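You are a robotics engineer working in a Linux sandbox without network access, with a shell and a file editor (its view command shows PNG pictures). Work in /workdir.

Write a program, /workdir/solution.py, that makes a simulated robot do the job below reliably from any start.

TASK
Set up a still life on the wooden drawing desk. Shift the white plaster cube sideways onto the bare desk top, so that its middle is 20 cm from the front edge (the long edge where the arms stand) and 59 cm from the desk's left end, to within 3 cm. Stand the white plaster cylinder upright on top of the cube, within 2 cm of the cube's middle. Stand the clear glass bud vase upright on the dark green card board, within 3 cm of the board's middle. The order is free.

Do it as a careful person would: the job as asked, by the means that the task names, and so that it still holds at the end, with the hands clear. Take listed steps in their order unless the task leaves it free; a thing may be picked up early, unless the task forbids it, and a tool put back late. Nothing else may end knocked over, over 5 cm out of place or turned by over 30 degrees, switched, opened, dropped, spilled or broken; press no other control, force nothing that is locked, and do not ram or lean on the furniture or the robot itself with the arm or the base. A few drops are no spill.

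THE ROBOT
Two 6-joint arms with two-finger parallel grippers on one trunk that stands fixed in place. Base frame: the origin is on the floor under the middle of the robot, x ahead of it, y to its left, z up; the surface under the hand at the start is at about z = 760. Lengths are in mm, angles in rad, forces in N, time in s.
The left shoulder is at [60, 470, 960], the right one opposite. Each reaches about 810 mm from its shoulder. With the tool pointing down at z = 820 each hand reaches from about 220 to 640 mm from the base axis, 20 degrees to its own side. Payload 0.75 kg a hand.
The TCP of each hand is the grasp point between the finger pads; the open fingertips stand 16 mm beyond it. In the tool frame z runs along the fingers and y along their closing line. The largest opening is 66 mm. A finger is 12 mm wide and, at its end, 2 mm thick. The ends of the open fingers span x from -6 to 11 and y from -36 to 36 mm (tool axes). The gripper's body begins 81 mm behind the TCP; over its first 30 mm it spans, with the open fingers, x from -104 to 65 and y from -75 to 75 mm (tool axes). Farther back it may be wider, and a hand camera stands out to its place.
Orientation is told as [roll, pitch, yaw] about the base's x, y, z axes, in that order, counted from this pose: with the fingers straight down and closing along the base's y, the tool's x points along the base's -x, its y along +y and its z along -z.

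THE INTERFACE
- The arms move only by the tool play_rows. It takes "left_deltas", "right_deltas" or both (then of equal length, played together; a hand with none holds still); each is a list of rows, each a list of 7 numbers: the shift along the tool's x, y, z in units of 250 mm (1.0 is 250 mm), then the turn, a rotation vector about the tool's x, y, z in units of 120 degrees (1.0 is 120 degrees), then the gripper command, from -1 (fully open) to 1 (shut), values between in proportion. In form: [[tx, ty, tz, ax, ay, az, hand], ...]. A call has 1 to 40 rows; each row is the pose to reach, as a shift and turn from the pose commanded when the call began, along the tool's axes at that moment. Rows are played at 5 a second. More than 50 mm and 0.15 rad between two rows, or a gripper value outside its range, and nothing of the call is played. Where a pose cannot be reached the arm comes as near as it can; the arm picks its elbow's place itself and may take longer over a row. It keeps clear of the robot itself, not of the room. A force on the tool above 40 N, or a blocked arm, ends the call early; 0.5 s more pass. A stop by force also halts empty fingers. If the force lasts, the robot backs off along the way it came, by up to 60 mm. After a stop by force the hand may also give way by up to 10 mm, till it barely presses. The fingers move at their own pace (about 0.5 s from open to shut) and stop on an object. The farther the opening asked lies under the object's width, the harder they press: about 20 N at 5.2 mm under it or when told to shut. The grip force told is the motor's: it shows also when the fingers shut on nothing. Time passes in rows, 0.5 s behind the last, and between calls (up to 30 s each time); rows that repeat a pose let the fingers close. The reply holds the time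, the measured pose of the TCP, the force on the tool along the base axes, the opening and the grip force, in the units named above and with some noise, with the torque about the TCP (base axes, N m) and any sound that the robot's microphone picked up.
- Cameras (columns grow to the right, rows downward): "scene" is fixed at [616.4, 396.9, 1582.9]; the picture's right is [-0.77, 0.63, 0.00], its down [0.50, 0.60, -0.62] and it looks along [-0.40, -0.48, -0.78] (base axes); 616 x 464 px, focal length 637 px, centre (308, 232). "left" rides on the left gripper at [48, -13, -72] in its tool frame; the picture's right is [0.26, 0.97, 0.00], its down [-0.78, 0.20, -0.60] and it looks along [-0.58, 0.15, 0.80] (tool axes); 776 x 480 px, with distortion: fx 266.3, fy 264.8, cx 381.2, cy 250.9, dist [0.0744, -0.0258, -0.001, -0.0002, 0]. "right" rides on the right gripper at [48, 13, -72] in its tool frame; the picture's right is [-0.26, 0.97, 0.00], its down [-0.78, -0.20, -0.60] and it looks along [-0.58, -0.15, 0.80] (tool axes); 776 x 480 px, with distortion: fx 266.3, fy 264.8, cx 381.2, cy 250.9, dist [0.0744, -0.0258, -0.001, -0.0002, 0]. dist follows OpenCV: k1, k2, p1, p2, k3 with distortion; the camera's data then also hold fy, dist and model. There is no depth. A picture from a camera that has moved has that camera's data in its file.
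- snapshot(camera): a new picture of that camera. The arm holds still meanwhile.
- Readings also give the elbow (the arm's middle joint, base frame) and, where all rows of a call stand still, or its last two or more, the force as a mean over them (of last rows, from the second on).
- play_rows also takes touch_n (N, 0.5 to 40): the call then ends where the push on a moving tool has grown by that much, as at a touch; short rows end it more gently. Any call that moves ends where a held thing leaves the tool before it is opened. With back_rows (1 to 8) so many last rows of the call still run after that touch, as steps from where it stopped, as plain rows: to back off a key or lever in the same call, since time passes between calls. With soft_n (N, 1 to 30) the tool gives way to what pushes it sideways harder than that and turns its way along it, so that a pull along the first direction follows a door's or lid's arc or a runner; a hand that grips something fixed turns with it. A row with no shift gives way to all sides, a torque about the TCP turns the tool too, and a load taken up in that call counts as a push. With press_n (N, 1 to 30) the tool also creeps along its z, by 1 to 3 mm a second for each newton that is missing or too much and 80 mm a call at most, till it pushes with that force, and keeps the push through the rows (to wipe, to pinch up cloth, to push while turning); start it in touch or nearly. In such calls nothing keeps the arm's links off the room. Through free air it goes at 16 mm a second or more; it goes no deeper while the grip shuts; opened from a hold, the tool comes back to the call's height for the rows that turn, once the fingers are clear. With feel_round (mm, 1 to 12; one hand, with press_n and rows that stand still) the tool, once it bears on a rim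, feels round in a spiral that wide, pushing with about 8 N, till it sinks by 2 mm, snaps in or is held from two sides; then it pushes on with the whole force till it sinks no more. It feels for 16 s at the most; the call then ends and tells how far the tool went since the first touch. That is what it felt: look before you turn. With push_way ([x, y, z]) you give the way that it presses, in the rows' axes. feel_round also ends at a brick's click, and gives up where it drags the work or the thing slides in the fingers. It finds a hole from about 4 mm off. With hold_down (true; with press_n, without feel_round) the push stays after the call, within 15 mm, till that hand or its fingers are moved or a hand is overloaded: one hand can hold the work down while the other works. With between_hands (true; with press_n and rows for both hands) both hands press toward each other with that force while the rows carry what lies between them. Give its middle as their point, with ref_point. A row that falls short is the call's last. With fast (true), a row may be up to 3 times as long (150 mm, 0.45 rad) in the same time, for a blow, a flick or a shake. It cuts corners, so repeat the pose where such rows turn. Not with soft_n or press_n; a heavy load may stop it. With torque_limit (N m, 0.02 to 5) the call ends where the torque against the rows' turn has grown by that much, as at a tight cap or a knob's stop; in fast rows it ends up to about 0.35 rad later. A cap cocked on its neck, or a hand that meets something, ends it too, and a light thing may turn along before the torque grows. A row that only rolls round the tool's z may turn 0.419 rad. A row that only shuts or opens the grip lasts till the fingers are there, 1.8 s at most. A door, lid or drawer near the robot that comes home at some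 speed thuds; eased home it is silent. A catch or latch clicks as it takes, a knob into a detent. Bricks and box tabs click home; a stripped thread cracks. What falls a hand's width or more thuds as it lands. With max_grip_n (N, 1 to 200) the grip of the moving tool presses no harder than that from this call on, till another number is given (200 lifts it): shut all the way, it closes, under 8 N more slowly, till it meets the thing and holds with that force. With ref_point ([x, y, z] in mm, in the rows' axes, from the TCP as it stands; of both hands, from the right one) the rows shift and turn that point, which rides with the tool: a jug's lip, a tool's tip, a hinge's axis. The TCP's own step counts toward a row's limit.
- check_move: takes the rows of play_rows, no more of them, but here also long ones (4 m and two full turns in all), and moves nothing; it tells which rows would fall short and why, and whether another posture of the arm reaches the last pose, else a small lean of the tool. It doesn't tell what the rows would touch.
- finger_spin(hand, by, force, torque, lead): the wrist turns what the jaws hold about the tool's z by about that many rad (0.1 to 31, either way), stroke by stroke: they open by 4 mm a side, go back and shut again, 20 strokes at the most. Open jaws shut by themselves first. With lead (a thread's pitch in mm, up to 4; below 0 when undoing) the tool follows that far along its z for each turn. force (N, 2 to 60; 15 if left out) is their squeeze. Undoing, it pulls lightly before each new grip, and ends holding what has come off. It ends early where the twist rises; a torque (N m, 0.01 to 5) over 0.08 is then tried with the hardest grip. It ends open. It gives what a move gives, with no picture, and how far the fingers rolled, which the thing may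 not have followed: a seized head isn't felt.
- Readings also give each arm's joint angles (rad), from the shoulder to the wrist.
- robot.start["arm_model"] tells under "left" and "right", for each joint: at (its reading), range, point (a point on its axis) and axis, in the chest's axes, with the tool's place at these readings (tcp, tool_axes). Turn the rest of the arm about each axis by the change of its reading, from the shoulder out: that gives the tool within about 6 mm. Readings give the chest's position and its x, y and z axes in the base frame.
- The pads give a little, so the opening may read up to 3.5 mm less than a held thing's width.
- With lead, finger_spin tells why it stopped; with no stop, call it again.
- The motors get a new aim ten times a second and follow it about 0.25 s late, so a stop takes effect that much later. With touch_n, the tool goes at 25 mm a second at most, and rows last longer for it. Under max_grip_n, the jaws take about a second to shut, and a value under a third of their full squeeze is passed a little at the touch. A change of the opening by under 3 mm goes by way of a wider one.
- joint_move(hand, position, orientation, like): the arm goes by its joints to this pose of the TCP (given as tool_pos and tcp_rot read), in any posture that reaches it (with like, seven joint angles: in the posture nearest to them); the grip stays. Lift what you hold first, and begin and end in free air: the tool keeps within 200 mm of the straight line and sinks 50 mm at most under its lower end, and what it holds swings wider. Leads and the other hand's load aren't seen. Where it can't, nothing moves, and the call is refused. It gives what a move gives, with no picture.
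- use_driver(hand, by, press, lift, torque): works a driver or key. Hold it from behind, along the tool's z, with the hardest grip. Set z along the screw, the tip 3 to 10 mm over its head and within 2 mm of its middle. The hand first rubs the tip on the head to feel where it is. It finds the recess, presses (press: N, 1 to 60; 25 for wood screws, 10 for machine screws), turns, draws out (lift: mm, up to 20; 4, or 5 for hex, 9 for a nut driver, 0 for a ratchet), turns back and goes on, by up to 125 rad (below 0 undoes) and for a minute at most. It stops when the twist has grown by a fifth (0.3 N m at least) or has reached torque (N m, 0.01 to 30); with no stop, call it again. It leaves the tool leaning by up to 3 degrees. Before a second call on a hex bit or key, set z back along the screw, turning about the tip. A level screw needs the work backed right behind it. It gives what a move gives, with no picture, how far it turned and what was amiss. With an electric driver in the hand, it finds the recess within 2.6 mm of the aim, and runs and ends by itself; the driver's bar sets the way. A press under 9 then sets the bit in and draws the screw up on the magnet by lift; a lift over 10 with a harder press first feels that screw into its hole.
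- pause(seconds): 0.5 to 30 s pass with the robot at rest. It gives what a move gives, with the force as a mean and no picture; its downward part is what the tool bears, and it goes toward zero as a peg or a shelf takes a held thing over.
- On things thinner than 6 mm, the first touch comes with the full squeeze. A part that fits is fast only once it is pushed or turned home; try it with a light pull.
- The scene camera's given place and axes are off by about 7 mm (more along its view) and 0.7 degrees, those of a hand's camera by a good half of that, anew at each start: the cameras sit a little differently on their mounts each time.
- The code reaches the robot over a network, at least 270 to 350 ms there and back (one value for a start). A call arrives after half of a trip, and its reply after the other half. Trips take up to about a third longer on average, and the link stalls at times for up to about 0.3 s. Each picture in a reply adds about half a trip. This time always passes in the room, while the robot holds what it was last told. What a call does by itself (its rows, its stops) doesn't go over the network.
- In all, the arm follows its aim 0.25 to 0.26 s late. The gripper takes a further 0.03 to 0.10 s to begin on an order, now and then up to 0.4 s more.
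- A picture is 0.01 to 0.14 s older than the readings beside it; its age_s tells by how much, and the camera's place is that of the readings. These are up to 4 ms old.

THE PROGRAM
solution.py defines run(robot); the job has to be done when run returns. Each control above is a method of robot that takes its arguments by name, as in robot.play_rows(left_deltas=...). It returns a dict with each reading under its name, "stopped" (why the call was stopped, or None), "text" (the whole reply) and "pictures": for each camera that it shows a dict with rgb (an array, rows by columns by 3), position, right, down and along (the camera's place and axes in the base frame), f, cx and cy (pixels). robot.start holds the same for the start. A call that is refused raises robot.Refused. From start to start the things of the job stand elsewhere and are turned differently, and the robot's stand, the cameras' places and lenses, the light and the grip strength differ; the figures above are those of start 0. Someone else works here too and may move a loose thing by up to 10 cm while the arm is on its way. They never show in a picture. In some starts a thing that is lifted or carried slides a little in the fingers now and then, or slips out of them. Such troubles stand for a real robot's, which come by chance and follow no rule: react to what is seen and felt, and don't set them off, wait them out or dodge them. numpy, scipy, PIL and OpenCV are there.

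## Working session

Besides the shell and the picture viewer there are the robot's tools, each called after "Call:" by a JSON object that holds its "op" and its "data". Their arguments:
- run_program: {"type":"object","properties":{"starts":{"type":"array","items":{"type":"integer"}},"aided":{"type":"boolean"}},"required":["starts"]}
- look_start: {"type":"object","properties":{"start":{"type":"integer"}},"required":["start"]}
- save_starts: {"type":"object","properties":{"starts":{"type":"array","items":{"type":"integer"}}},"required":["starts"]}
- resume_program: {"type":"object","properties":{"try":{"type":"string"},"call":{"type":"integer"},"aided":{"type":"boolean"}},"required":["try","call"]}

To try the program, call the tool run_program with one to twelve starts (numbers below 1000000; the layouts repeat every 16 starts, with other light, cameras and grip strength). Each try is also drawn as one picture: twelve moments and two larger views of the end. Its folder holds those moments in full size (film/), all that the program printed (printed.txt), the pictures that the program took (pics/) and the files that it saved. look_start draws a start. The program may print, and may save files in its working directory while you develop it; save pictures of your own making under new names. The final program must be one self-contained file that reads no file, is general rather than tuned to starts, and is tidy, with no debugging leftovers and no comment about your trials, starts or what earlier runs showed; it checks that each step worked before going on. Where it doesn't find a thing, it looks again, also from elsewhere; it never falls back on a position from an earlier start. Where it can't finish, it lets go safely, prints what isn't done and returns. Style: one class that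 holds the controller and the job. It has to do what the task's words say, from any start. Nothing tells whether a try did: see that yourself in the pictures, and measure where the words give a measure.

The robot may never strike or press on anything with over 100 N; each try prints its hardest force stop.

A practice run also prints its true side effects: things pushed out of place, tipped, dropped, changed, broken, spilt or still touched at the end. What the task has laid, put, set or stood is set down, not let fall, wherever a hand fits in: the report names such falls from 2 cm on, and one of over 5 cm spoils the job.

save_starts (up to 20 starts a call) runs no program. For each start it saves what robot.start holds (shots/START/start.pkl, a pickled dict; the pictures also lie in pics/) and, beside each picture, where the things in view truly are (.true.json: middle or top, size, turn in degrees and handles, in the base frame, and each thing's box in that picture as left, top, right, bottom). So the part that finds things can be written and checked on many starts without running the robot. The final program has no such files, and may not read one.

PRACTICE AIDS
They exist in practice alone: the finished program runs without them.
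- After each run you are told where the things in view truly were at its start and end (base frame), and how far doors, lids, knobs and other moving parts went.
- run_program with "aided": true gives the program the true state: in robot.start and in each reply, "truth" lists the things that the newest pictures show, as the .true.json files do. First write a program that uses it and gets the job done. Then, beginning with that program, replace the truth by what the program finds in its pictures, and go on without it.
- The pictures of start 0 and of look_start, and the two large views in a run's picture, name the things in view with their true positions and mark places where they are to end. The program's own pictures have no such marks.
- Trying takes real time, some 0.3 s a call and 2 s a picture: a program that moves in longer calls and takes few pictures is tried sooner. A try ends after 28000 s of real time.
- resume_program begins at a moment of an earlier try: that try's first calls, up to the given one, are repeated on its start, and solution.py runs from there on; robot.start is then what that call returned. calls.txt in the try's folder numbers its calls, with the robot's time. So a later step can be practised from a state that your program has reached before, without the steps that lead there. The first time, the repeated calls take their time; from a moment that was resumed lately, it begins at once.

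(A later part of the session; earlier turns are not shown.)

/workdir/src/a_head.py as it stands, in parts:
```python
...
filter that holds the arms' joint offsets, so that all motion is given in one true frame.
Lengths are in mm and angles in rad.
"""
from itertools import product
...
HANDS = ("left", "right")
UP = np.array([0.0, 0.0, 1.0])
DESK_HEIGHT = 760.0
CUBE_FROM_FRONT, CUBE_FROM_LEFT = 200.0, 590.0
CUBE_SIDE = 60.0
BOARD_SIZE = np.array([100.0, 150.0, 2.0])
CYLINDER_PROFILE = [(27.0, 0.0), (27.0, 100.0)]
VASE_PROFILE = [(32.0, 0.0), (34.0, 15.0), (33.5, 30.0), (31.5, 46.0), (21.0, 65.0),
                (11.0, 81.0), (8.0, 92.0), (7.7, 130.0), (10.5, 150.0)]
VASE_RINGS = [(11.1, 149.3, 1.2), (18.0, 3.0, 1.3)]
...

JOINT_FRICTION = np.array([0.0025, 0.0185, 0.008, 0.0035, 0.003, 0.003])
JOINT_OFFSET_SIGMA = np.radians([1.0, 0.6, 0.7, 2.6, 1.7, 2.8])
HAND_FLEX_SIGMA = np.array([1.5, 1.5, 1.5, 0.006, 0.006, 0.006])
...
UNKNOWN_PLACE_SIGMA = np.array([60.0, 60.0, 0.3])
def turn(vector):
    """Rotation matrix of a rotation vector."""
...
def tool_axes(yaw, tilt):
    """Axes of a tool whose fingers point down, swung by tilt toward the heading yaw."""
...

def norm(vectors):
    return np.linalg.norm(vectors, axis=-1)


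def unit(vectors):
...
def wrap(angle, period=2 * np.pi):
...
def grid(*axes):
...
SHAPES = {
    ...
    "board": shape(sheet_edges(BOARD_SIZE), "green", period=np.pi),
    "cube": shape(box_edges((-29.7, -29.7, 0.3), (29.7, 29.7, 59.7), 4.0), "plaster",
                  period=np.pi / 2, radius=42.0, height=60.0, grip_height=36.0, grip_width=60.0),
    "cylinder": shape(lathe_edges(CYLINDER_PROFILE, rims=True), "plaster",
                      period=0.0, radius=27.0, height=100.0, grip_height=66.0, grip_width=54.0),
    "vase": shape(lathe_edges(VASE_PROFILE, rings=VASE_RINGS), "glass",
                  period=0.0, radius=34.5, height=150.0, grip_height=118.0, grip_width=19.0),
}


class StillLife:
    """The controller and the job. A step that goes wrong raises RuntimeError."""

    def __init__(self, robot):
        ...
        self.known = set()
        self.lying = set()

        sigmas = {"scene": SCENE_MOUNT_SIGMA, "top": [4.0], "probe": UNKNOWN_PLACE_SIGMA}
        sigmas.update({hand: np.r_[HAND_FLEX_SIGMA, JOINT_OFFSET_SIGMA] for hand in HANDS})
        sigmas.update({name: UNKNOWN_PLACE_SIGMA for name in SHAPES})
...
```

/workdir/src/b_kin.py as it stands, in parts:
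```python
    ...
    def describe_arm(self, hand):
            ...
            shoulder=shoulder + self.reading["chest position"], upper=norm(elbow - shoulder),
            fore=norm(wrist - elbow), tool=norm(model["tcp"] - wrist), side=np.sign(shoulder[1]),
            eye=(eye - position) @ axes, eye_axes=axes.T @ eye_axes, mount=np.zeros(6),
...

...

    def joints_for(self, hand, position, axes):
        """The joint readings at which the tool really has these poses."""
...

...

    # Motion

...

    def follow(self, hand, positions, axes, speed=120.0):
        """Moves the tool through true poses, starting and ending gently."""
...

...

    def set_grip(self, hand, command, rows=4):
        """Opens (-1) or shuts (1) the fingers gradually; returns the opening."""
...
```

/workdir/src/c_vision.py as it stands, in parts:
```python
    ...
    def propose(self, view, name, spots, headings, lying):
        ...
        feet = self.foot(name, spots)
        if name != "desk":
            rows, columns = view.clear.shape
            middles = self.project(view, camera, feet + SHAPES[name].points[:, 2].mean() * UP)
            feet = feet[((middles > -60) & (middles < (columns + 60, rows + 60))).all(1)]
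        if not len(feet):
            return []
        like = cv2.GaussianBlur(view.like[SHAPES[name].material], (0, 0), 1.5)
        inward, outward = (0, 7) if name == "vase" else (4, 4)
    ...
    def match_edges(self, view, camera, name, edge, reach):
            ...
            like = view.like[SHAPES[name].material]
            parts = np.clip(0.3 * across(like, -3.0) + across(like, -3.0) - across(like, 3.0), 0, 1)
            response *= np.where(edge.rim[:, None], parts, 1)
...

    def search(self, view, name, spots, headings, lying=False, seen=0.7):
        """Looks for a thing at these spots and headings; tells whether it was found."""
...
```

View /workdir/start0/pics/000_scene.png

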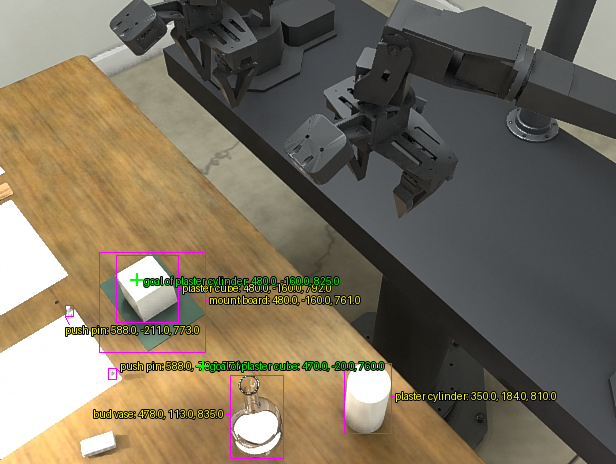

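View /workdir/view/004_start2.png

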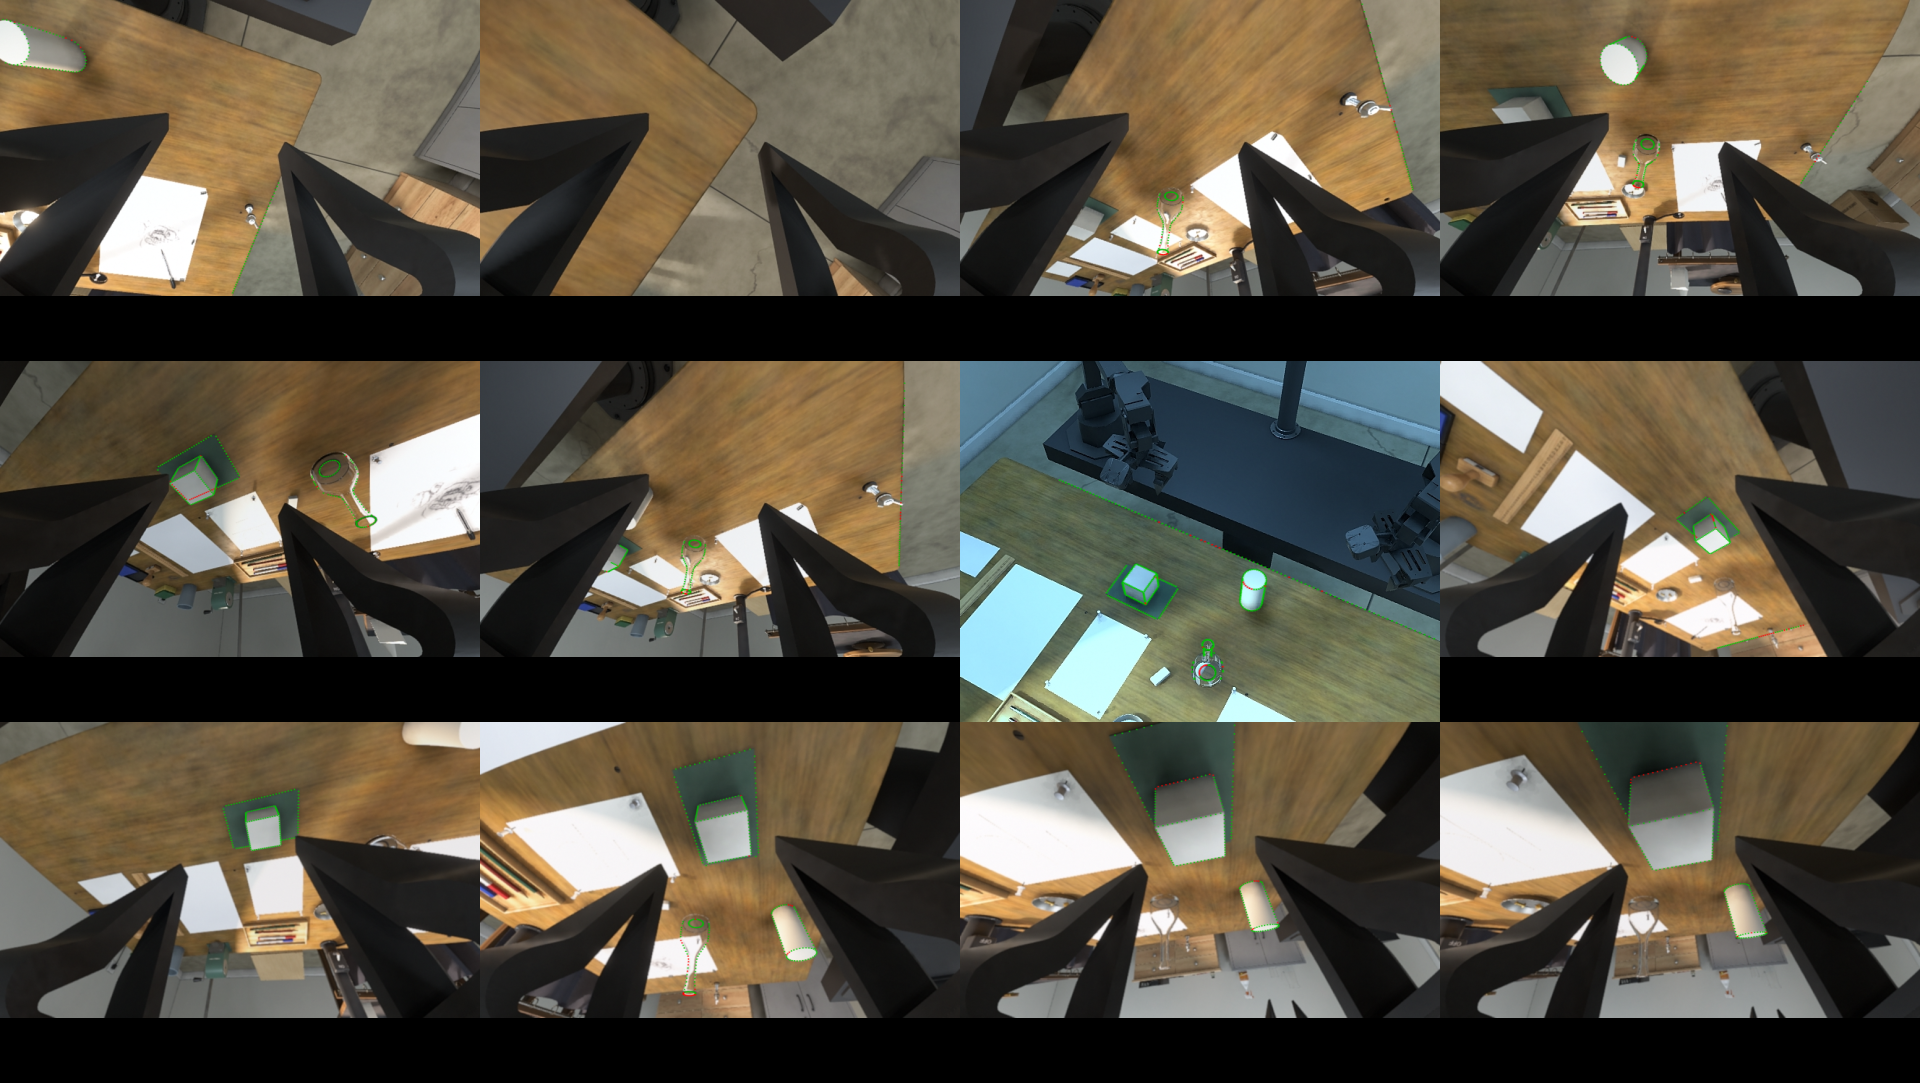

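View /workdir/view/004_start8.png

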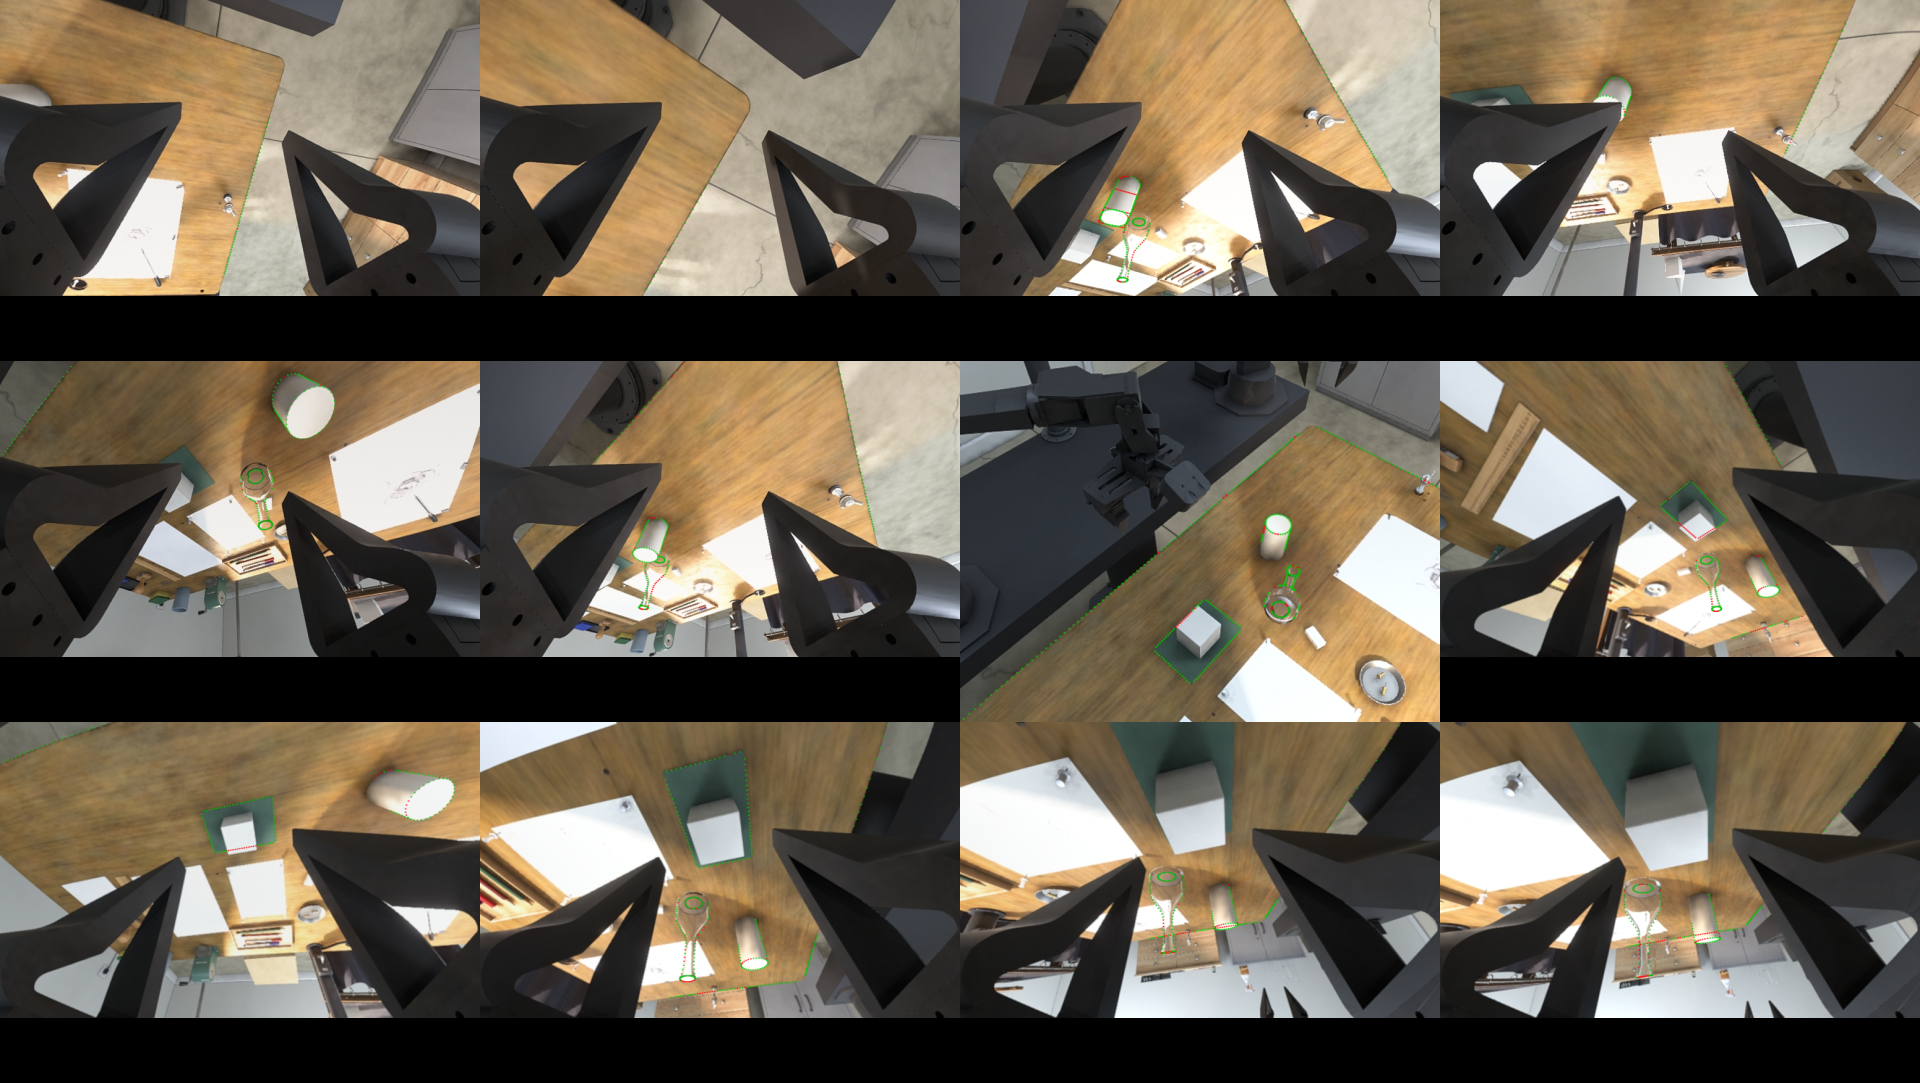

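```bash
cd /workdir && cp -r src src_old && python3 - <<'E'
import re
p='src/a_head.py'; s=open(p).read()
s=s.replace('''Lengths are in mm and angles in rad.
''','''A tool pose is (x, y, z, yaw, tilt). Lengths are in mm and angles in rad.
''')
s=s.replace('''UP = np.array([0.0, 0.0, 1.0])
''','''THINGS = ("cube", "vase", "cylinder")
UP = np.array([0.0, 0.0, 1.0])
RAISED = np.array([0.0, 0.0, 1.0, 0.0, 0.0])
''')
s=s.replace('''
JOINT_FRICTION =''','''GRIPPER_BOXES = np.array([((-9, -43, -5), (14, 43, 16)), ((-17, -56, -30), (20, 56, -5)),
                          ((-35, -75, -81), (35, 75, -30)), ((-110, -75, -230), (65, 75, -81))])

TRAVEL_HEIGHT = DESK_HEIGHT + 230.0
CARRY_HEIGHT = 33.0
FAR_LOOK, NEAR_LOOK = 130.0, 60.0
REST = {"left": (300, 370, 1030, -1.15, 0.1), "right": (300, -370, 1030, 1.1, 0.1)}
CORNER_VIEWS = [(350, 440, 1060, 0.0, -0.26), (410, 380, 1080, 0.3, -0.4),
                (350, 540, 1040, 0.3, -0.35)]
DESK_VIEWS = [("left", (350, 400, 1000, -1.05, 0.0)), ("left", (330, 220, 1080, -0.35, 0.05)),
              ("left", (340, 60, 1060, 0.0, -0.15)), ("left", (360, 30, 1020, -0.8, 0.17)),
              ("right", (340, -130, 1060, 0.0, 0.0)), ("right", (380, -40, 1020, 0.8, 0.2)),
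              ("right", (430, -250, 1020, 1.2, 0.0)), ("left", (450, 250, 1040, -1.0, 0.0))]

JOINT_FRICTION =''')
s=s.replace('''def norm(vectors):''','''def backed(poses, distance):
    """Tool poses drawn back along the fingers."""
    poses = np.array(poses, float)
    poses[..., :3] -= distance * tool_axes(poses[..., 3], poses[..., 4])[..., 2]
    return poses


def norm(vectors):''')
s=s[:s.index('    "cube": shape(')]+'''    "cube": shape(box_edges((-29.7, -29.7, 0.3), (29.7, 29.7, 59.7), 4.0), "plaster",
                  period=np.pi / 2, radius=42.0, height=60.0, grip_height=40.0, grip_width=60.0,
                  tolerance=20.0),
    "cylinder": shape(lathe_edges(CYLINDER_PROFILE, rims=True), "plaster",
                      period=0.0, radius=27.0, height=100.0, grip_height=68.0, grip_width=54.0,
                      tolerance=12.0),
    "vase": shape(lathe_edges(VASE_PROFILE, rings=VASE_RINGS), "glass",
                  period=0.0, radius=34.5, height=150.0, grip_height=118.0, grip_width=16.0,
                  tolerance=20.0),
}
'''+s[s.index('\n\nclass StillLife'):]
s=s.replace('''        self.lying = set()
''','''        self.lying = set()
        self.set_by_hand = set()
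        self.held = None
''')
open(p,'w').write(s+'\n')

p='src/b_kin.py'; s=open(p).read()
s=s.replace(''' side=np.sign(shoulder[1]),''','')
s=s[:s.index('    def joints_for')]+'''    def pose(self, hand):
        position, axes = self.true_pose(hand)
        return np.r_[position, np.arctan2(-axes[0, 1], axes[1, 1]), -np.arcsin(axes[2, 0])]

    def joints_for(self, hand, poses):
        """The joint readings at which the tool really has these poses."""
        errors = self.state[self.slot[hand]]
        axes = turn(-errors[3:6]) @ tool_axes(poses[..., 3], poses[..., 4])
        return self.inverse(hand, poses[..., :3] - errors[:3], axes) - errors[6:]

    def leeway(self, hand, poses):
        """Angle left to the nearest joint limit or singularity; below 0 is out of reach."""
        joints = self.joints_for(hand, poses)
        return np.minimum(joints - JOINT_LOW, JOINT_HIGH - joints).min(-1)

'''+s[s.index('    # Motion'):]
s=s[:s.index('    def follow')]+'''    def follow(self, hand, poses, speed):
        """Moves the tool through true poses, starting and ending gently."""
        poses = np.vstack([self.pose(hand), poses])
        stations = np.r_[0, np.cumsum(norm(np.diff(poses, axis=0) * (1, 1, 1, 250, 250)) + 1e-6)]
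        count = int(5 * stations[-1] / speed) + 3
        pace = np.minimum(np.minimum(np.arange(count), np.arange(count)[::-1]) + 0.5, 3)
        passed = np.cumsum(pace) / pace.sum() * stations[-1]
        rows = np.transpose([np.interp(passed, stations, column) for column in poses.T])
        self.drive(hand, self.joints_for(hand, rows))

    def move(self, hand, pose, speed=60.0, within=np.inf):
        """Moves straight to a pose and corrects until it is that close; returns the miss."""
        for _ in range(4):
            self.follow(hand, [pose], speed)
            miss = self.pose(hand)[:3] - pose[:3]
            if norm(miss) < within:
                break
        return miss

    def travel(self, hand, pose):
        """Takes an empty hand over all things to a pose, with the other one out of the way."""
        here, pose = self.pose(hand), np.array(pose, float)
        other = self.other(hand)
        if abs(self.pose(other)[1]) < 320 and abs(pose[1]) < 320:
            self.travel(other, REST[other])
        ends = np.array([here, pose])
        ends[:, 2] = np.maximum(ends[:, 2], TRAVEL_HEIGHT)
        for end in ends:
            for _ in range(12):
                if self.leeway(hand, end) < 0:
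                    end[:2] += 10 * unit(self.arms[hand].shoulder[:2] - end[:2])
        self.follow(hand, [*ends, pose], 150.0)

    @staticmethod
    def other(hand):
        return HANDS[hand == "left"]

'''+s[s.index('    def set_grip'):]
open(p,'w').write(s+'\n')

p='src/a_head.py'; s=open(p).read()
s=s.replace('''JOINT_FRICTION =''','''JOINT_LOW = np.array([-1.6, -2.2, 0.25, -1.7, 0.22, -2.8])
JOINT_HIGH = np.array([1.6, -0.2, 2.5, 1.7, 2.1, 2.8])
JOINT_FRICTION =''')
open(p,'w').write(s)

p='src/c_vision.py'; s=open(p).read()
s=s.replace('''        if name != "desk":
            rows, columns = view.clear.shape
            middles = self.project(view, camera, feet + SHAPES[name].points[:, 2].mean() * UP)
            feet = feet[((middles > -60) & (middles < (columns + 60, rows + 60))).all(1)]
''','''        if name != "desk":
            rows, columns = view.clear.shape
            top = SHAPES[name].points[:, 2].max() * UP
            middles = self.project(view, camera, feet + top / 2)
            inside = ((middles > -60) & (middles < (columns + 60, rows + 60))).all(1)
            feet = feet[inside & (unit(camera[0] - feet - top)[:, 2] > 0.35)]
''')
s=s.replace("0.3 * across(like, -3.0) + across(like, -3.0)","1.3 * across(like, -3.0)")
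s=s[:s.index('    def search')]+'''    def expect(self, name, place):
        """Notes roughly where the robot has left a thing."""
        own = self.slot[name]
        self.state[own] = place
        self.covariance[own] = self.covariance[:, own] = 0
        self.covariance[own, own] = UNKNOWN_PLACE_SIGMA ** 2
        self.known.add(name)
        self.lying.discard(name)

    def search(self, view, name, spots, headings, lying, seen, support):
        """Looks for a thing at these spots and headings; tells whether it was found."""
        fits = [self.fit(view, name, place, lying)
                for place in self.propose(view, name, spots, headings, lying)]
        good = [found for found in fits if found and found.seen > seen and found.support > support]
        if good:
            self.accept(name, max(good, key=lambda found: found.support + 0.3 * found.seen))
        return bool(good)

    def confirm(self, view, name):
        """Looks for a thing close to where it is believed to be."""
        if name not in self.known:
            return False
        place, lying = self.place(name), name in self.lying
        spots = place[:2] + grid(*[np.arange(-30, 31, 2.5)] * 2)
        swings = np.radians([0, -4, 4, -9, 9] if SHAPES[name].period or lying else [0])
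        return self.search(view, name, spots, place[2] + swings, lying,
                           seen=0.1 if name == "desk" else 0.4, support=0.65)

    def discover(self, view, name, lying=False):
        """Looks for a thing anywhere on the part of the desk that the arms reach."""
        if name == "desk":
            eye = self.camera(view, self.state)[0]
            spots = eye[:2] + grid(np.arange(-260, -10, 6), np.arange(10, 400, 6))
            return self.search(view, name, spots, np.radians(np.arange(-15, 16, 3)), False,
                               seen=0.4, support=0.7)
        period = 2 * np.pi if lying else SHAPES[name].period
        pitch = 7 if period else 4
        spots = grid(np.arange(200, 700, pitch), np.arange(-400, 460, pitch))
        if name in self.known:
            spots = spots[norm(spots - self.place(name)[:2]) < 130]
        headings = np.arange(0, max(period, 0.1), np.pi / 12)
        return self.search(view, name, spots, headings, lying, seen=0.55, support=0.78)

    def observe(self, *cameras):
        """Brings all places up to date from new pictures; returns what they showed."""
        views = [self.look(camera) for camera in cameras]
        shown = {name for view in views for name in SHAPES if self.confirm(view, name)}
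        for name in ("board", "cube", "cylinder", "vase"):
            if name not in shown | {self.held} and any(self.discover(view, name) for view in views):
                shown.add(name)
        return shown

'''
open(p,'w').write(s)
E
cat > src/d_job.py <<'E'
    # Planning

    def goal(self, name):
        if name == "cube":
            corner = self.place("desk")
            return corner[:2] + turn(corner[2] * UP)[:2, :2] @ (CUBE_FROM_FRONT, -CUBE_FROM_LEFT)
        return self.place("board" if name == "vase" else "cube")[:2]

    def undone(self):
        """The things that are not yet known to stand at their goals."""
        return [name for name in THINGS
                if name not in self.known & self.set_by_hand - self.lying
                or norm(self.place(name)[:2] - self.goal(name)) > SHAPES[name].tolerance]

    def obstacles(self, name, layout):
        """Points on the surfaces of the other things."""
        points = []
        for other in set(layout) - {name}:
            place, lying = layout[other]
            origin, axes = self.body_pose(other, self.foot(other, place[:2]), place[2], lying)
            points.append(origin + SHAPES[other].points[::3 if other == "cube" else 7] @ axes.T)
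        return np.vstack([np.zeros((1, 3)), *points])

    def layout(self):
        return {name: (self.place(name), name in self.lying) for name in THINGS
                if name in self.known}

    def strain(self, hand, poses, obstacles):
        """How awkward tool poses are; infinite out of reach or too close to an obstacle."""
        leeway = self.leeway(hand, poses)
        reached = poses[leeway > 0]
        local = (obstacles - reached[:, None, :3]) @ tool_axes(reached[:, 3], reached[:, 4])
        room = np.zeros(leeway.shape)
        room[leeway > 0] = np.min([norm(local - np.clip(local, *box)).min(1)
                                   for box in GRIPPER_BOXES], 0)
        return np.where(room > 10, ramp(leeway, 0.4, 0) ** 2 + 2 * ramp(room, 45, 10) ** 2, np.inf)

    def grip_poses(self, name, place, lying, angles):
        """Tool poses that grip a thing at these yaws and tilts."""
        origin, axes = self.body_pose(name, self.foot(name, place[:2]), place[2], lying)
        point = origin + SHAPES[name].grip_height * axes[:, 2]
        return np.concatenate([np.broadcast_to(point, (*np.shape(angles)[:-1], 3)), angles], -1)

    def grip_choices(self, hand, name, place, lying, yaws, tilts, obstacles):
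        """Grip poses by yaw and tilt, with the strain of coming to them and of lifting."""
        poses = self.grip_poses(name, place, lying, grid(yaws, tilts).reshape(len(yaws), -1, 2))
        stages = [poses, poses + CARRY_HEIGHT * RAISED, backed(poses, NEAR_LOOK),
                  backed(poses, FAR_LOOK)]
        return poses, self.strain(hand, np.array(stages), obstacles).max(0)

    def route(self, hand, name, start, end, obstacles):
        """The easiest low way between two grip poses that keeps a carried thing clear."""
        body = SHAPES[name]
        share = np.linspace(0, 1, 21)[:, None]
        bows = np.pad(grid(*[np.arange(-180.0, 181, 30)] * 2), ((0, 0), (0, 3)))
        ways = start + share * (end - start) + 4 * share * (1 - share) * bows[:, None]
        floor = self.state[self.slot["top"][0]] + body.grip_height
        steps = [max(pose[2] - floor, 0) * ramp(norm(ways[..., :2] - pose[:2]), 140, 90)
                 for pose in (start, end)]
        ways[..., 2] = floor + CARRY_HEIGHT + np.maximum(*steps)
        offsets = obstacles - ways[..., None, :3]
        room = np.maximum(norm(offsets[..., :2]) - body.radius,
                          -offsets[..., 2] - body.grip_height).min(-1)
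        over_desk = self.relative("desk", ways[..., :2])[..., 0]
        strain = (self.strain(hand, ways, obstacles) + 2 * ramp(over_desk, 70, 20)
                  + np.where(room > np.minimum(room[:, :1] - 1, 12), 3 * ramp(room, 45, 12) ** 2,
                             np.inf))
        costs = 2 * strain.mean(1) + norm(np.diff(ways[..., :2], axis=1)).sum(1) / 300
        return ways[costs.argmin()], costs.min()

    def plan(self, name, spot, layout):
        """The easiest way for one hand to stand a thing at a spot, or None."""
        place, lying = layout[name]
        obstacles = self.obstacles(name, layout)
        free_yaws = np.arange(-2.2, 2.21, 0.2)
        tilts = np.radians(np.arange(5, 36, 5))
        options = []
        if lying:
            for side, swing in product((0, 1), (1, -1)):
                if name == "cylinder" or swing == 1 - 2 * side:
                    options.append(([wrap(place[2] + side * np.pi)],
                                    -swing * np.radians(np.arange(25, 61, 5)), swing * np.pi / 2))
        elif name == "cube":
            options.append((wrap(place[2] + np.arange(4) * np.pi / 2), tilts, 0.0))
        else:
            options.append((free_yaws, tilts, 0.0))
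        plans = []
        for hand, (yaws, tilts, swing) in product(HANDS, options):
            starts, taking = self.grip_choices(hand, name, place, lying, yaws, tilts, obstacles)
            ends, leaving = self.grip_choices(hand, name, np.r_[spot, 0], False,
                                              np.union1d(yaws, free_yaws), tilts + swing, obstacles)
            twist = np.abs(starts[:, None, :, 3] - ends[..., 3])
            costs = (taking[:, None] + leaving + (1.5 if name == "cube" else 0.2) * twist
                     + 4 * (tilts + swing / 2 - 0.35 * (not lying)) ** 2)
            costs[np.abs(yaws) > 2.21] = np.inf
            first, last, tilt = np.unravel_index(costs.argmin(), costs.shape)
            if np.isfinite(costs.min()):
                start, end = starts[first, tilt], ends[last, tilt]
                way, cost = self.route(hand, name, start, end, obstacles)
                plans.append(SimpleNamespace(hand=hand, name=name, start=start, end=end, way=way,
                                             cost=cost + costs.min()))
        return min((plan for plan in plans if np.isfinite(plan.cost)),
                   key=lambda plan: plan.cost, default=None)

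    def free_spots(self, name, near):
        """Spots on the desk's front strip where a thing is in nobody's way, nearest first."""
        corner = self.place("desk")
        spots = corner[:2] + grid(np.arange(70, 250, 25), np.arange(-1000, -150, 25)) @ turn(
            -corner[2] * UP)[:2, :2]
        taken = self.obstacles(name, self.layout())[:, :2]
        free = norm(spots[:, None] - taken).min(1) > SHAPES[name].radius + 35
        free &= (np.abs(self.relative("board", spots)) > BOARD_SIZE[:2] / 2 + 45).any(1)
        if name != "cube":
            free &= norm(spots - self.goal("cube")) > 110
        return sorted(spots[free], key=lambda spot: norm(spot - near))

    def next_plan(self, name):
        """The move to a thing's goal or, failing that, a move that opens the way for it."""
        layout, goal = self.layout(), self.goal(name)
        stacked = norm(self.place("cylinder")[:2] - self.place("cube")[:2]) < CUBE_SIDE / 2 + 15
        if name in self.lying:
            movers = [name]
        elif name == "cube" and stacked:
            movers = ["cylinder"]
        else:
            movers = sorted(THINGS, key=lambda mover: mover != name)
            movers = [mover for mover in movers if mover in self.undone()]
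            direct = self.plan(name, goal, layout)
            if direct:
                return direct
        choices = [(norm(spot - self.place(mover)[:2]), mover, spot) for mover in movers
                   for spot in self.free_spots(mover, goal)]
        pairs = []
        for _, mover, spot in sorted(choices, key=lambda choice: choice[0]):
            later = self.plan(name, goal, {**layout, mover: (np.r_[spot, 0], False)})
            first = later and self.plan(mover, spot, layout)
            if first:
                pairs.append((first.cost + later.cost, first))
            if len(pairs) == 10:
                break
        if not pairs:
            raise RuntimeError(f"no safe way to move the {name}")
        return min(pairs, key=lambda pair: pair[0])[1]

    # Handling

    def is_holding(self, hand):
        return (self.held is not None and self.arms[hand].grip > 0
                and abs(self.reading[hand + "_grip_width"] - SHAPES[self.held].grip_width) < 7)

    def check_hold(self, hand):
        if not self.is_holding(hand):
            raise RuntimeError(f"the {self.held} is not in the {hand} hand")

    def take(self, plan):
        """Closes in on a thing, looking again on the way, and grips it."""
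        hand, name = plan.hand, plan.name
        planned, lying = self.layout()[name]
        self.travel(hand, backed(plan.start, FAR_LOOK))
        for _ in range(2):
            if name not in self.observe(hand):
                self.known.discard(name)
                raise RuntimeError(f"the {name} is not seen where it was")
            change = self.place(name) - planned
            swing = wrap(change[2], np.pi / 2) if lying or name == "cube" else 0.0
            if norm(change[:2]) > 15 or abs(swing) > 0.15:
                raise RuntimeError(f"the {name} is not where it was")
            grip = self.grip_poses(name, self.place(name), lying, plan.start[3:] + (swing, 0))
            self.move(hand, backed(grip, NEAR_LOOK), within=2.0)
        for distance in (22.0, 0.0):
            if norm(self.move(hand, backed(grip, distance), speed=40.0)) > 9:
                self.known.discard(name)
                raise RuntimeError(f"the fingers did not get round the {name}")
        self.held = name
        self.known.discard(name)
        self.set_by_hand.discard(name)
        self.set_grip(hand, 1.0)
        self.check_hold(hand)

    def carry(self, plan):
        """Lifts the held thing and takes it over its spot; returns the pose to set it down."""
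        hand, goal = plan.hand, self.goal(plan.name)
        self.move(hand, plan.way[0], within=4.0)
        self.check_hold(hand)
        self.follow(hand, plan.way[1:], 90.0)
        self.check_hold(hand)
        end = plan.end.copy()
        if norm(end[:2] - goal) < 15:
            self.observe(self.other(hand), "scene")
            end[:2] = self.goal(plan.name)
            if norm(end - plan.end) > 25:
                raise RuntimeError(f"the place for the {plan.name} is not where it was")
        return end

    def lower(self, hand, pose):
        """Lowers the held thing until the arm stops following: then it stands."""
        self.move(hand, pose + 20 * RAISED, speed=40.0, within=3.0)
        lowest = self.state[self.slot["top"][0]] + SHAPES[self.held].grip_height - 15
        pose, pressed = pose.copy(), 0.0
        while pressed < 6:
            self.check_hold(hand)
            pose[2] = self.pose(hand)[2] - 4.5
            if pose[2] < lowest:
                break
            pressed = max(pressed + self.move(hand, pose)[2] - 0.5, 0)

    def release(self, hand):
        """Opens the fingers and draws them out the way they came in."""
        self.set_grip(hand, -1.0)
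        self.held = None
        pose = self.pose(hand)
        if pose[2] < TRAVEL_HEIGHT - 20:
            self.move(hand, backed(pose, NEAR_LOOK), speed=40.0)

    def transfer(self, plan):
        """Moves one thing and sees whether it stands."""
        hand, name = plan.hand, plan.name
        self.take(plan)
        end = self.carry(plan)
        self.lower(hand, end)
        self.release(hand)
        self.set_by_hand.add(name)
        self.move(hand, backed(end, FAR_LOOK), speed=100.0)
        self.expect(name, np.r_[end[:2], self.place(name)[2] + end[3] - plan.start[3]])
        if name not in self.observe(hand):
            self.known.discard(name)

    def let_go(self):
        """Stands what is held on the nearest free spot and takes the hands away."""
        for hand in HANDS:
            if self.is_holding(hand):
                here = self.pose(hand)
                spot = self.free_spots(self.held, here[:2])[0]
                self.move(hand, np.r_[spot, here[2:]])
                self.lower(hand, self.grip_poses(self.held, np.r_[spot, 0], False, here[3:]))
            if self.arms[hand].grip > -1 or self.pose(hand)[2] < TRAVEL_HEIGHT - 20:
                self.release(hand)

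    # The job

    def measure_desk(self):
        """Calibrates the hand cameras and finds the desk's front left corner."""
        for hand in HANDS:
            views = (pose for owner, pose in DESK_VIEWS if owner == hand)
            while not self.fit_mount(hand):
                pose = next(views, None)
                if pose is None:
                    raise RuntimeError(f"the {hand} camera does not show the fingers")
                self.travel(hand, pose)
        for pose in CORNER_VIEWS:
            self.travel("left", pose)
            if self.discover(self.look("left"), "desk"):
                self.travel("left", np.r_[self.place("desk")[:2] + (90, -60), TRAVEL_HEIGHT, 0.5, -0.3])
                if self.confirm(self.look("left"), "desk"):
                    return
                self.known.discard("desk")
        raise RuntimeError("the desk's corner is not found")

    def survey(self, at_least=0):
        """Looks from one place after another until every thing is found."""
        for count, (hand, pose) in enumerate(DESK_VIEWS):
            if count >= at_least and self.known == set(SHAPES):
                return
            self.travel(hand, pose)
            self.observe(hand)
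        if self.known != set(SHAPES):
            raise RuntimeError("not found: " + ", ".join(set(SHAPES) - self.known))

    def step(self):
        """Does the next thing that is needed; tells whether the job is seen to be done."""
        if "desk" not in self.known:
            self.measure_desk()
            self.survey(at_least=5)
        self.survey()
        if self.undone():
            self.transfer(self.next_plan(self.undone()[0]))
            return False
        for hand in HANDS:
            self.travel(hand, REST[hand])
        self.known -= set(THINGS) - self.observe("scene", *HANDS)
        self.survey()
        return not self.undone()

    def work(self):
        for _ in range(14):
            try:
                if self.step():
                    print("The still life is set up.")
                    return
            except (RuntimeError, self.robot.Refused) as trouble:
                print(f"Trouble: {trouble}.")
                self.let_go()
        print("Not done: " + ", ".join(self.undone()))
E
cat > src/y_run.py <<'E'


def run(robot):
    StillLife(robot).work()
E
cat > src/z_dev.py <<'E'


class Dev(StillLife):
    def __init__(s, robot):
        super().__init__(robot)
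        s.f = open('dev.txt', 'w'); s.log = [('start', robot.start)]; s.n = 0
        np.set_printoptions(suppress=True, linewidth=200, precision=2)
    def say(s, *a):
        print('%.0f' % s.reading['time_s'], *a, file=s.f, flush=True)
    def look(s, name):
        import copy
        st = dict(state=s.state.copy(), covariance=s.covariance.copy(), known=set(s.known), lying=set(s.lying), held=s.held, arms=copy.deepcopy(s.arms))
        v = super().look(name); m = dict(s.reading); m['pictures'] = {name: v.picture}; m['st'] = st
        s.log.append((name, m)); v.n = len(s.log) - 1
        s.say('LOOK', v.n, name, s.pose(name) if name in HANDS else '')
        return v
    def fit(s, *a):
        f = super().fit(*a); s.fits.append(f); return f
    def search(s, view, name, spots, headings, lying, **k):
        s.fits = []; ok = super().search(view, name, spots, headings, lying, **k)
        F = [f for f in s.fits if f]
        if F:
            f = max(F, key=lambda f: (f.seen > k['seen']) + f.support + .3 * f.seen)
            s.say('   ', view.n, name, 'conf' if len(spots) == 625 else 'DISC', 'lying' * lying, 'ok' if ok else 'NO', 's%.2f v%.2f' % (f.support, f.seen), f.state[s.slot['probe']], s.place(name) if ok else '')
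        return ok
    def move(s, hand, pose, *a, **k):
        m = super().move(hand, pose, *a, **k)
        s.say('move', hand, pose, 'miss', m, 'F', s.reading[hand + '_force'], 'w', s.reading[hand + '_grip_width']); return m
    def set_grip(s, hand, c, *a, **k):
        w = super().set_grip(hand, c, *a, **k); s.say('grip', hand, c, s.reading[hand + '_grip_width'], s.reading[hand + '_grip_force'], s.pose(hand)); return w
    def play(s, hand, rows, **k):
        try: super().play(hand, rows, **k)
        finally:
            t = [l for l in s.reading['text'].split('\n') if l and not l.startswith(('left_', 'right_', 'time_s', 'chest'))]
            if t: s.say('TEXT', t)
    def transfer(s, plan):
        s.say('PLAN', plan.hand, plan.name, plan.start, plan.end, 'mid', plan.way[10], 'cost %.2f' % plan.cost); super().transfer(plan)
    def let_go(s):
        s.say('LETGO'); super().let_go()


def run(robot):
    import pickle
    s = Dev(robot)
    try: s.work()
    finally:
        s.say('END', {n: s.place(n) for n in SHAPES}, s.state[s.slot['top']])
        pickle.dump(s.log, open('log.pkl', 'wb'))
E
cat > build.sh <<'E'
#!/bin/sh
cd /workdir; cat src/a_head.py src/b_kin.py src/c_vision.py src/d_job.py src/${1:-y_run}.py > solution.py
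E
chmod +x build.sh; ./build.sh z_dev
cat > dev/plan.py <<'E'
import sys,time,pickle,json,glob
import numpy as np
np.set_printoptions(suppress=True,linewidth=200,precision=2)
exec(compile(''.join(open('src/'+f).read() for f in ('a_head.py','b_kin.py','c_vision.py','d_job.py')),'solution.py','exec'))
NAMES={'plaster cube':'cube','plaster cylinder':'cylinder','bud vase':'vase','mount board':'board','desk front strip':'desk'}
class Stub:
    def __init__(s,start): s.start=start
def load(k):
    s=StillLife(Stub(pickle.load(open(f'shots/{k}/start.pkl','rb')))); T={}
    for f in glob.glob(f'shots/{k}/pics/*.true.json'):
        J=json.load(open(f)); J=J if isinstance(J,list) else J['things']
        for t in J:
            n=NAMES.get(t['name'])
            if n and n not in T and not(n=='board' and t['centre'][1]<-400):
                T[n]=np.r_[t['centre'][:2],np.radians(t.get('yaw',0))] if n!='desk' else np.r_[np.array(t['top'][:2])+[-135,685],0]
    if 'board' in T: T['board'][2]=0; T.setdefault('desk',T['board']+[-210,730,0])
    for n,p in T.items(): s.expect(n,p)
    return s,T
def sim(s,say=True):
    out=[]
    for i in range(8):
        if not s.undone(): return out
        t=time.time(); p=s.next_plan(s.undone()[0]); out.append(p)
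        if say: print('   ',p.hand,p.name,p.start,p.end,'bow',(p.way[10,:2]-(p.start+p.end)[:2]/2),'cost %.2f'%p.cost,'lee %.2f'%s.leeway(p.hand,p.way).min(),'%.1fs'%(time.time()-t))
        s.expect(p.name,np.r_[p.end[:2],s.place(p.name)[2]+p.end[3]-p.start[3]]); s.set_by_hand.add(p.name)
    raise RuntimeError('loop')
if __name__=='__main__':
  for k in range(16):
    s,T=load(k); print(k,{n:p.round(1).tolist() for n,p in T.items() if n in THINGS})
    if len(T)<5: continue
    try: sim(s)
    except RuntimeError as e: print('   FAIL',e)
E
python3 dev/plan.py
```

```text
0 {'cube': [480.0, -160.0, -1.6], 'cylinder': [350.0, 184.0, -3.0], 'vase': [478.0, 113.0, 2.0]}
    right cube [ 480.   -160.    802.      1.57    0.44] [470.   -20.   800.     1.57   0.44] bow [  0. -30.] cost 0.61 lee 0.32 0.2s
    left vase [478.   113.   878.    -1.8    0.35] [365.    45.   878.    -1.8    0.35] bow [-30.   0.] cost 0.46 lee 0.53 4.0s
    right vase [365.    45.   878.     0.6    0.35] [ 480.   -160.    880.      0.6     0.35] bow [-60. -30.] cost 0.93 lee 0.46 0.1s
    left cylinder [350.   184.   828.    -1.6    0.44] [470.   -20.   888.    -1.2    0.44] bow [-30.  60.] cost 1.12 lee 0.35 0.1s
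1 {'cube': [480.0, -160.0, -1.6], 'cylinder': [384.0, 106.0, 2.9], 'vase': [525.0, 202.0, -0.3]}
    right cube [ 480.   -160.    802.      1.57    0.44] [470.   -20.   800.     1.57   0.44] bow [  0. -30.] cost 0.61 lee 0.32 0.1s
    left vase [525.   202.   878.    -1.     0.35] [340.   -80.   878.    -1.     0.35] bow [-120.  120.] cost 3.34 lee 0.41 7.1s
    right vase [340.   -80.   878.    -0.6    0.35] [ 480.   -160.    880.     -0.6     0.35] bow [0. 0.] cost 0.55 lee 0.51 0.1s
    left cylinder [384.   106.   828.    -1.4    0.44] [470.   -20.   888.    -1.2    0.44] bow [-30.  60.] cost 0.95 lee 0.35 0.2s
2 {'cube': [430.0, -110.0, -1.6], 'cylinder': [329.0, 142.0, -0.2], 'vase': [543.0, 133.0, 2.0]}
    right cube [ 430.   -110.    802.      1.57    0.44] [420.    30.   800.     1.57   0.44] bow [  0. -30.] cost 0.62 lee 0.32 0.2s
    left vase [543.   133.   878.    -1.     0.61] [ 430.   -110.    880.     -1.      0.61] bow [60.  0.] cost 1.53 lee 0.26 0.1s
    left cylinder [329.   142.   828.    -1.8    0.35] [420.    30.   888.    -1.8    0.35] bow [-30.  30.] cost 0.84 lee 0.50 0.2s
3 {'cube': [430.0, -110.0, -1.6], 'cylinder': [403.0, 168.0, 2.5], 'vase': [508.0, 98.0, -1.7]}
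    right cube [ 430.   -110.    802.      1.57    0.61] [420.    30.   800.     1.4    0.61] bow [  0. -30.] cost 1.09 lee 0.39 0.3s
    left vase [508.    98.   878.    -1.     0.61] [ 430.   -110.    880.     -1.      0.61] bow [60.  0.] cost 1.52 lee 0.26 0.1s
    left cylinder [403.   168.   828.    -1.8    0.35] [420.    30.   888.    -1.8    0.35] bow [ 0. 60.] cost 0.79 lee 0.50 0.1s
4 {'cube': [430.0, -110.0, -1.6], 'cylinder': [377.0, 176.0, -2.6], 'vase': [525.0, 134.0, -0.2]}
    right cube [ 430.   -110.    802.      1.57    0.44] [420.    30.   800.     1.57   0.44] bow [  0. -30.] cost 0.64 lee 0.32 0.2s
    left vase [525.   134.   878.    -1.     0.61] [ 430.   -110.    880.     -1.      0.61] bow [60.  0.] cost 1.57 lee 0.26 0.1s
    left cylinder [377.   176.   828.    -1.8    0.35] [420.    30.   888.    -1.8    0.35] bow [ 0. 60.] cost 0.81 lee 0.50 0.1s
5 {'cube': [480.0, -160.0, -1.6], 'cylinder': [382.0, 65.0, 1.0], 'vase': [462.0, 161.0, -1.8]}
    right cube [ 480.   -160.    802.      1.57    0.44] [470.   -20.   800.     1.57   0.44] bow [  0. -30.] cost 0.63 lee 0.32 0.1s
    left vase [462.   161.   878.    -1.2    0.44] [ 340.   -105.    878.     -1.2     0.44] bow [-90. 120.] cost 3.44 lee 0.37 7.1s
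    right vase [ 340.   -105.    878.     -0.8     0.35] [ 480.   -160.    880.     -0.8     0.35] bow [0. 0.] cost 0.50 lee 0.54 0.1s
    left cylinder [382.    65.   828.    -0.4    0.44] [470.   -20.   888.    -0.4    0.44] bow [-30.  30.] cost 0.94 lee 0.30 0.2s
6 {'cube': [430.0, -110.0, -1.6], 'cylinder': [328.0, 174.0, -2.8], 'vase': [462.0, 178.0, 2.3]}
    right cube [ 430.   -110.    802.      1.57    0.44] [420.    30.   800.     1.57   0.44] bow [  0. -30.] cost 0.62 lee 0.32 0.3s
    left vase [462.   178.   878.    -1.4    0.61] [ 430.   -110.    880.     -1.2     0.61] bow [90.  0.] cost 1.89 lee 0.24 0.1s
    left cylinder [328.   174.   828.    -1.8    0.35] [420.    30.   888.    -1.8    0.35] bow [-30.  60.] cost 0.88 lee 0.50 0.3s
7 {'cube': [430.0, -160.0, -1.6], 'cylinder': [268.0, 172.0, -1.2], 'vase': [382.0, 75.0, 3.1]}
    right cube [ 430.   -160.    802.      1.57    0.61] [420.   -20.   800.     1.57   0.61] bow [  0. -30.] cost 0.83 lee 0.48 0.2s
    right vase [382.    75.   878.     1.2    0.44] [ 430.   -160.    880.      1.2     0.44] bow [-120.    0.] cost 1.51 lee 0.40 0.1s
    left cylinder [268.   172.   828.    -1.8    0.35] [420.   -20.   888.    -1.6    0.35] bow [ 0. 60.] cost 1.30 lee 0.38 0.3s
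8 {'cube': [430.0, -160.0, -1.6], 'cylinder': [411.0, 111.0, -1.7], 'vase': [513.0, 2.0, 2.6]}
    right cube [ 430.   -160.    802.      0.      0.52] [420.   -20.   800.     0.     0.52] bow [-30. -30.] cost 1.38 lee 0.40 0.2s
    right vase [513.     2.   878.     0.8    0.44] [ 430.   -160.    880.      0.8     0.44] bow [60.  0.] cost 1.02 lee 0.28 0.1s
    left cylinder [411.   111.   828.    -1.2    0.35] [420.   -20.   888.    -1.2    0.35] bow [ 0. 60.] cost 0.77 lee 0.45 0.2s
9 {'cube': [480.0, -160.0, -1.6], 'cylinder': [505.0, 174.0, 1.7], 'vase': [454.0, 80.0, -0.6]}
    right cube [ 480.   -160.    802.      1.57    0.52] [470.   -20.   800.     1.57   0.52] bow [  0. -30.] cost 0.85 lee 0.35 0.1s
    right vase [454.    80.   878.     1.     0.52] [ 480.   -160.    880.      1.      0.52] bow [-120.   30.] cost 2.06 lee 0.21 0.1s
    left cylinder [505.   174.   828.    -1.     0.44] [470.   -20.   888.    -1.     0.44] bow [ 0. 60.] cost 0.93 lee 0.38 0.1s
10 {'cube': [480.0, -110.0, -1.6], 'cylinder': [359.0, 129.0, 1.1], 'vase': [494.0, 193.0, 2.5]}
    right cube [ 480.   -110.    802.      1.57    0.52] [470.    30.   800.     1.57   0.52] bow [  0. -30.] cost 1.04 lee 0.20 0.1s
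    left vase [494.   193.   878.    -1.     0.35] [340.   -80.   878.    -1.     0.35] bow [-150.  150.] cost 4.21 lee 0.39 7.1s
    right vase [340.   -80.   878.    -0.4    0.35] [ 480.   -110.    880.     -0.4     0.35] bow [0. 0.] cost 0.48 lee 0.51 0.1s
    left cylinder [359.   129.   828.    -0.2    0.35] [470.    30.   888.    -0.2    0.35] bow [-30.  30.] cost 0.84 lee 0.42 0.2s
11 {'cube': [430.0, -110.0, -1.6], 'cylinder': [312.0, 140.0, -1.5], 'vase': [474.0, 121.0, -0.5]}
    right cube [ 430.   -110.    802.      1.57    0.61] [420.    30.   800.     1.57   0.61] bow [  0. -30.] cost 0.86 lee 0.37 0.3s
    left vase [474.   121.   878.    -1.2    0.61] [ 430.   -110.    880.     -1.2     0.61] bow [90. 30.] cost 1.82 lee 0.24 0.1s
    left cylinder [312.   140.   828.    -1.8    0.35] [420.    30.   888.    -1.8    0.35] bow [-30.  30.] cost 0.86 lee 0.50 0.2s
12 {'cube': [430.0, -160.0, -1.6], 'cylinder': [395.0, 194.0, -0.5], 'vase': [427.0, 93.0, 0.9]}
    right cube [ 430.   -160.    802.      1.57    0.44] [420.   -20.   800.     1.57   0.44] bow [0. 0.] cost 0.59 lee 0.45 0.2s
    right vase [427.    93.   878.     1.2    0.52] [ 430.   -160.    880.      1.2     0.52] bow [-150.   30.] cost 1.99 lee 0.24 0.1s
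    left cylinder [395.   194.   828.    -1.4    0.35] [420.   -20.   888.    -1.4    0.35] bow [ 0. 60.] cost 0.91 lee 0.42 0.1s
13 {'cube': [430.0, -160.0, -1.6], 'cylinder': [323.0, 17.0, 1.0], 'vase': [422.0, 97.0, -1.7]}
    right cube [ 430.   -160.    802.      1.57    0.52] [420.   -20.   800.     2.     0.52] bow [  0. -30.] cost 1.62 lee 0.35 0.2s
    right vase [422.    97.   878.     1.2    0.52] [ 430.   -160.    880.      1.2     0.52] bow [120.   0.] cost 2.16 lee 0.07 0.1s
    left cylinder [323.    17.   828.    -0.6    0.35] [420.   -20.   888.    -0.6    0.35] bow [-60.  30.] cost 0.87 lee 0.44 0.3s
14 {'cube': [480.0, -160.0, -1.6], 'cylinder': [404.0, 125.0, 1.6], 'vase': [500.0, 176.0, -3.1]}
    right cube [ 480.   -160.    802.      1.57    0.44] [470.   -20.   800.     1.57   0.44] bow [  0. -30.] cost 0.61 lee 0.32 0.1s
    left vase [500.   176.   878.    -1.8    0.35] [340.   -55.   878.    -1.8    0.35] bow [-90. 150.] cost 2.57 lee 0.42 6.6s
    right vase [340.   -55.   878.    -0.6    0.35] [ 480.   -160.    880.     -0.6     0.35] bow [-30.   0.] cost 0.60 lee 0.49 0.1s
    left cylinder [404.   125.   828.    -1.4    0.44] [470.   -20.   888.    -1.2    0.44] bow [-30.  60.] cost 0.93 lee 0.35 0.2s
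15 {'cube': [430.0, -60.0, -1.6], 'cylinder': [311.0, 182.0, -0.5], 'vase': [458.0, 196.0, 2.9]}
    right cube [430.   -60.   802.     1.57   0.52] [420.    80.   800.     1.57   0.52] bow [  0. -30.] cost 1.10 lee 0.18 0.3s
    left vase [458.   196.   878.    -1.     0.44] [430.   -60.   880.    -1.     0.44] bow [90.  0.] cost 1.31 lee 0.33 0.1s
    left cylinder [311.   182.   828.    -2.2    0.35] [420.    80.   888.    -2.2    0.35] bow [-30.  30.] cost 0.85 lee 0.53 0.3s
```

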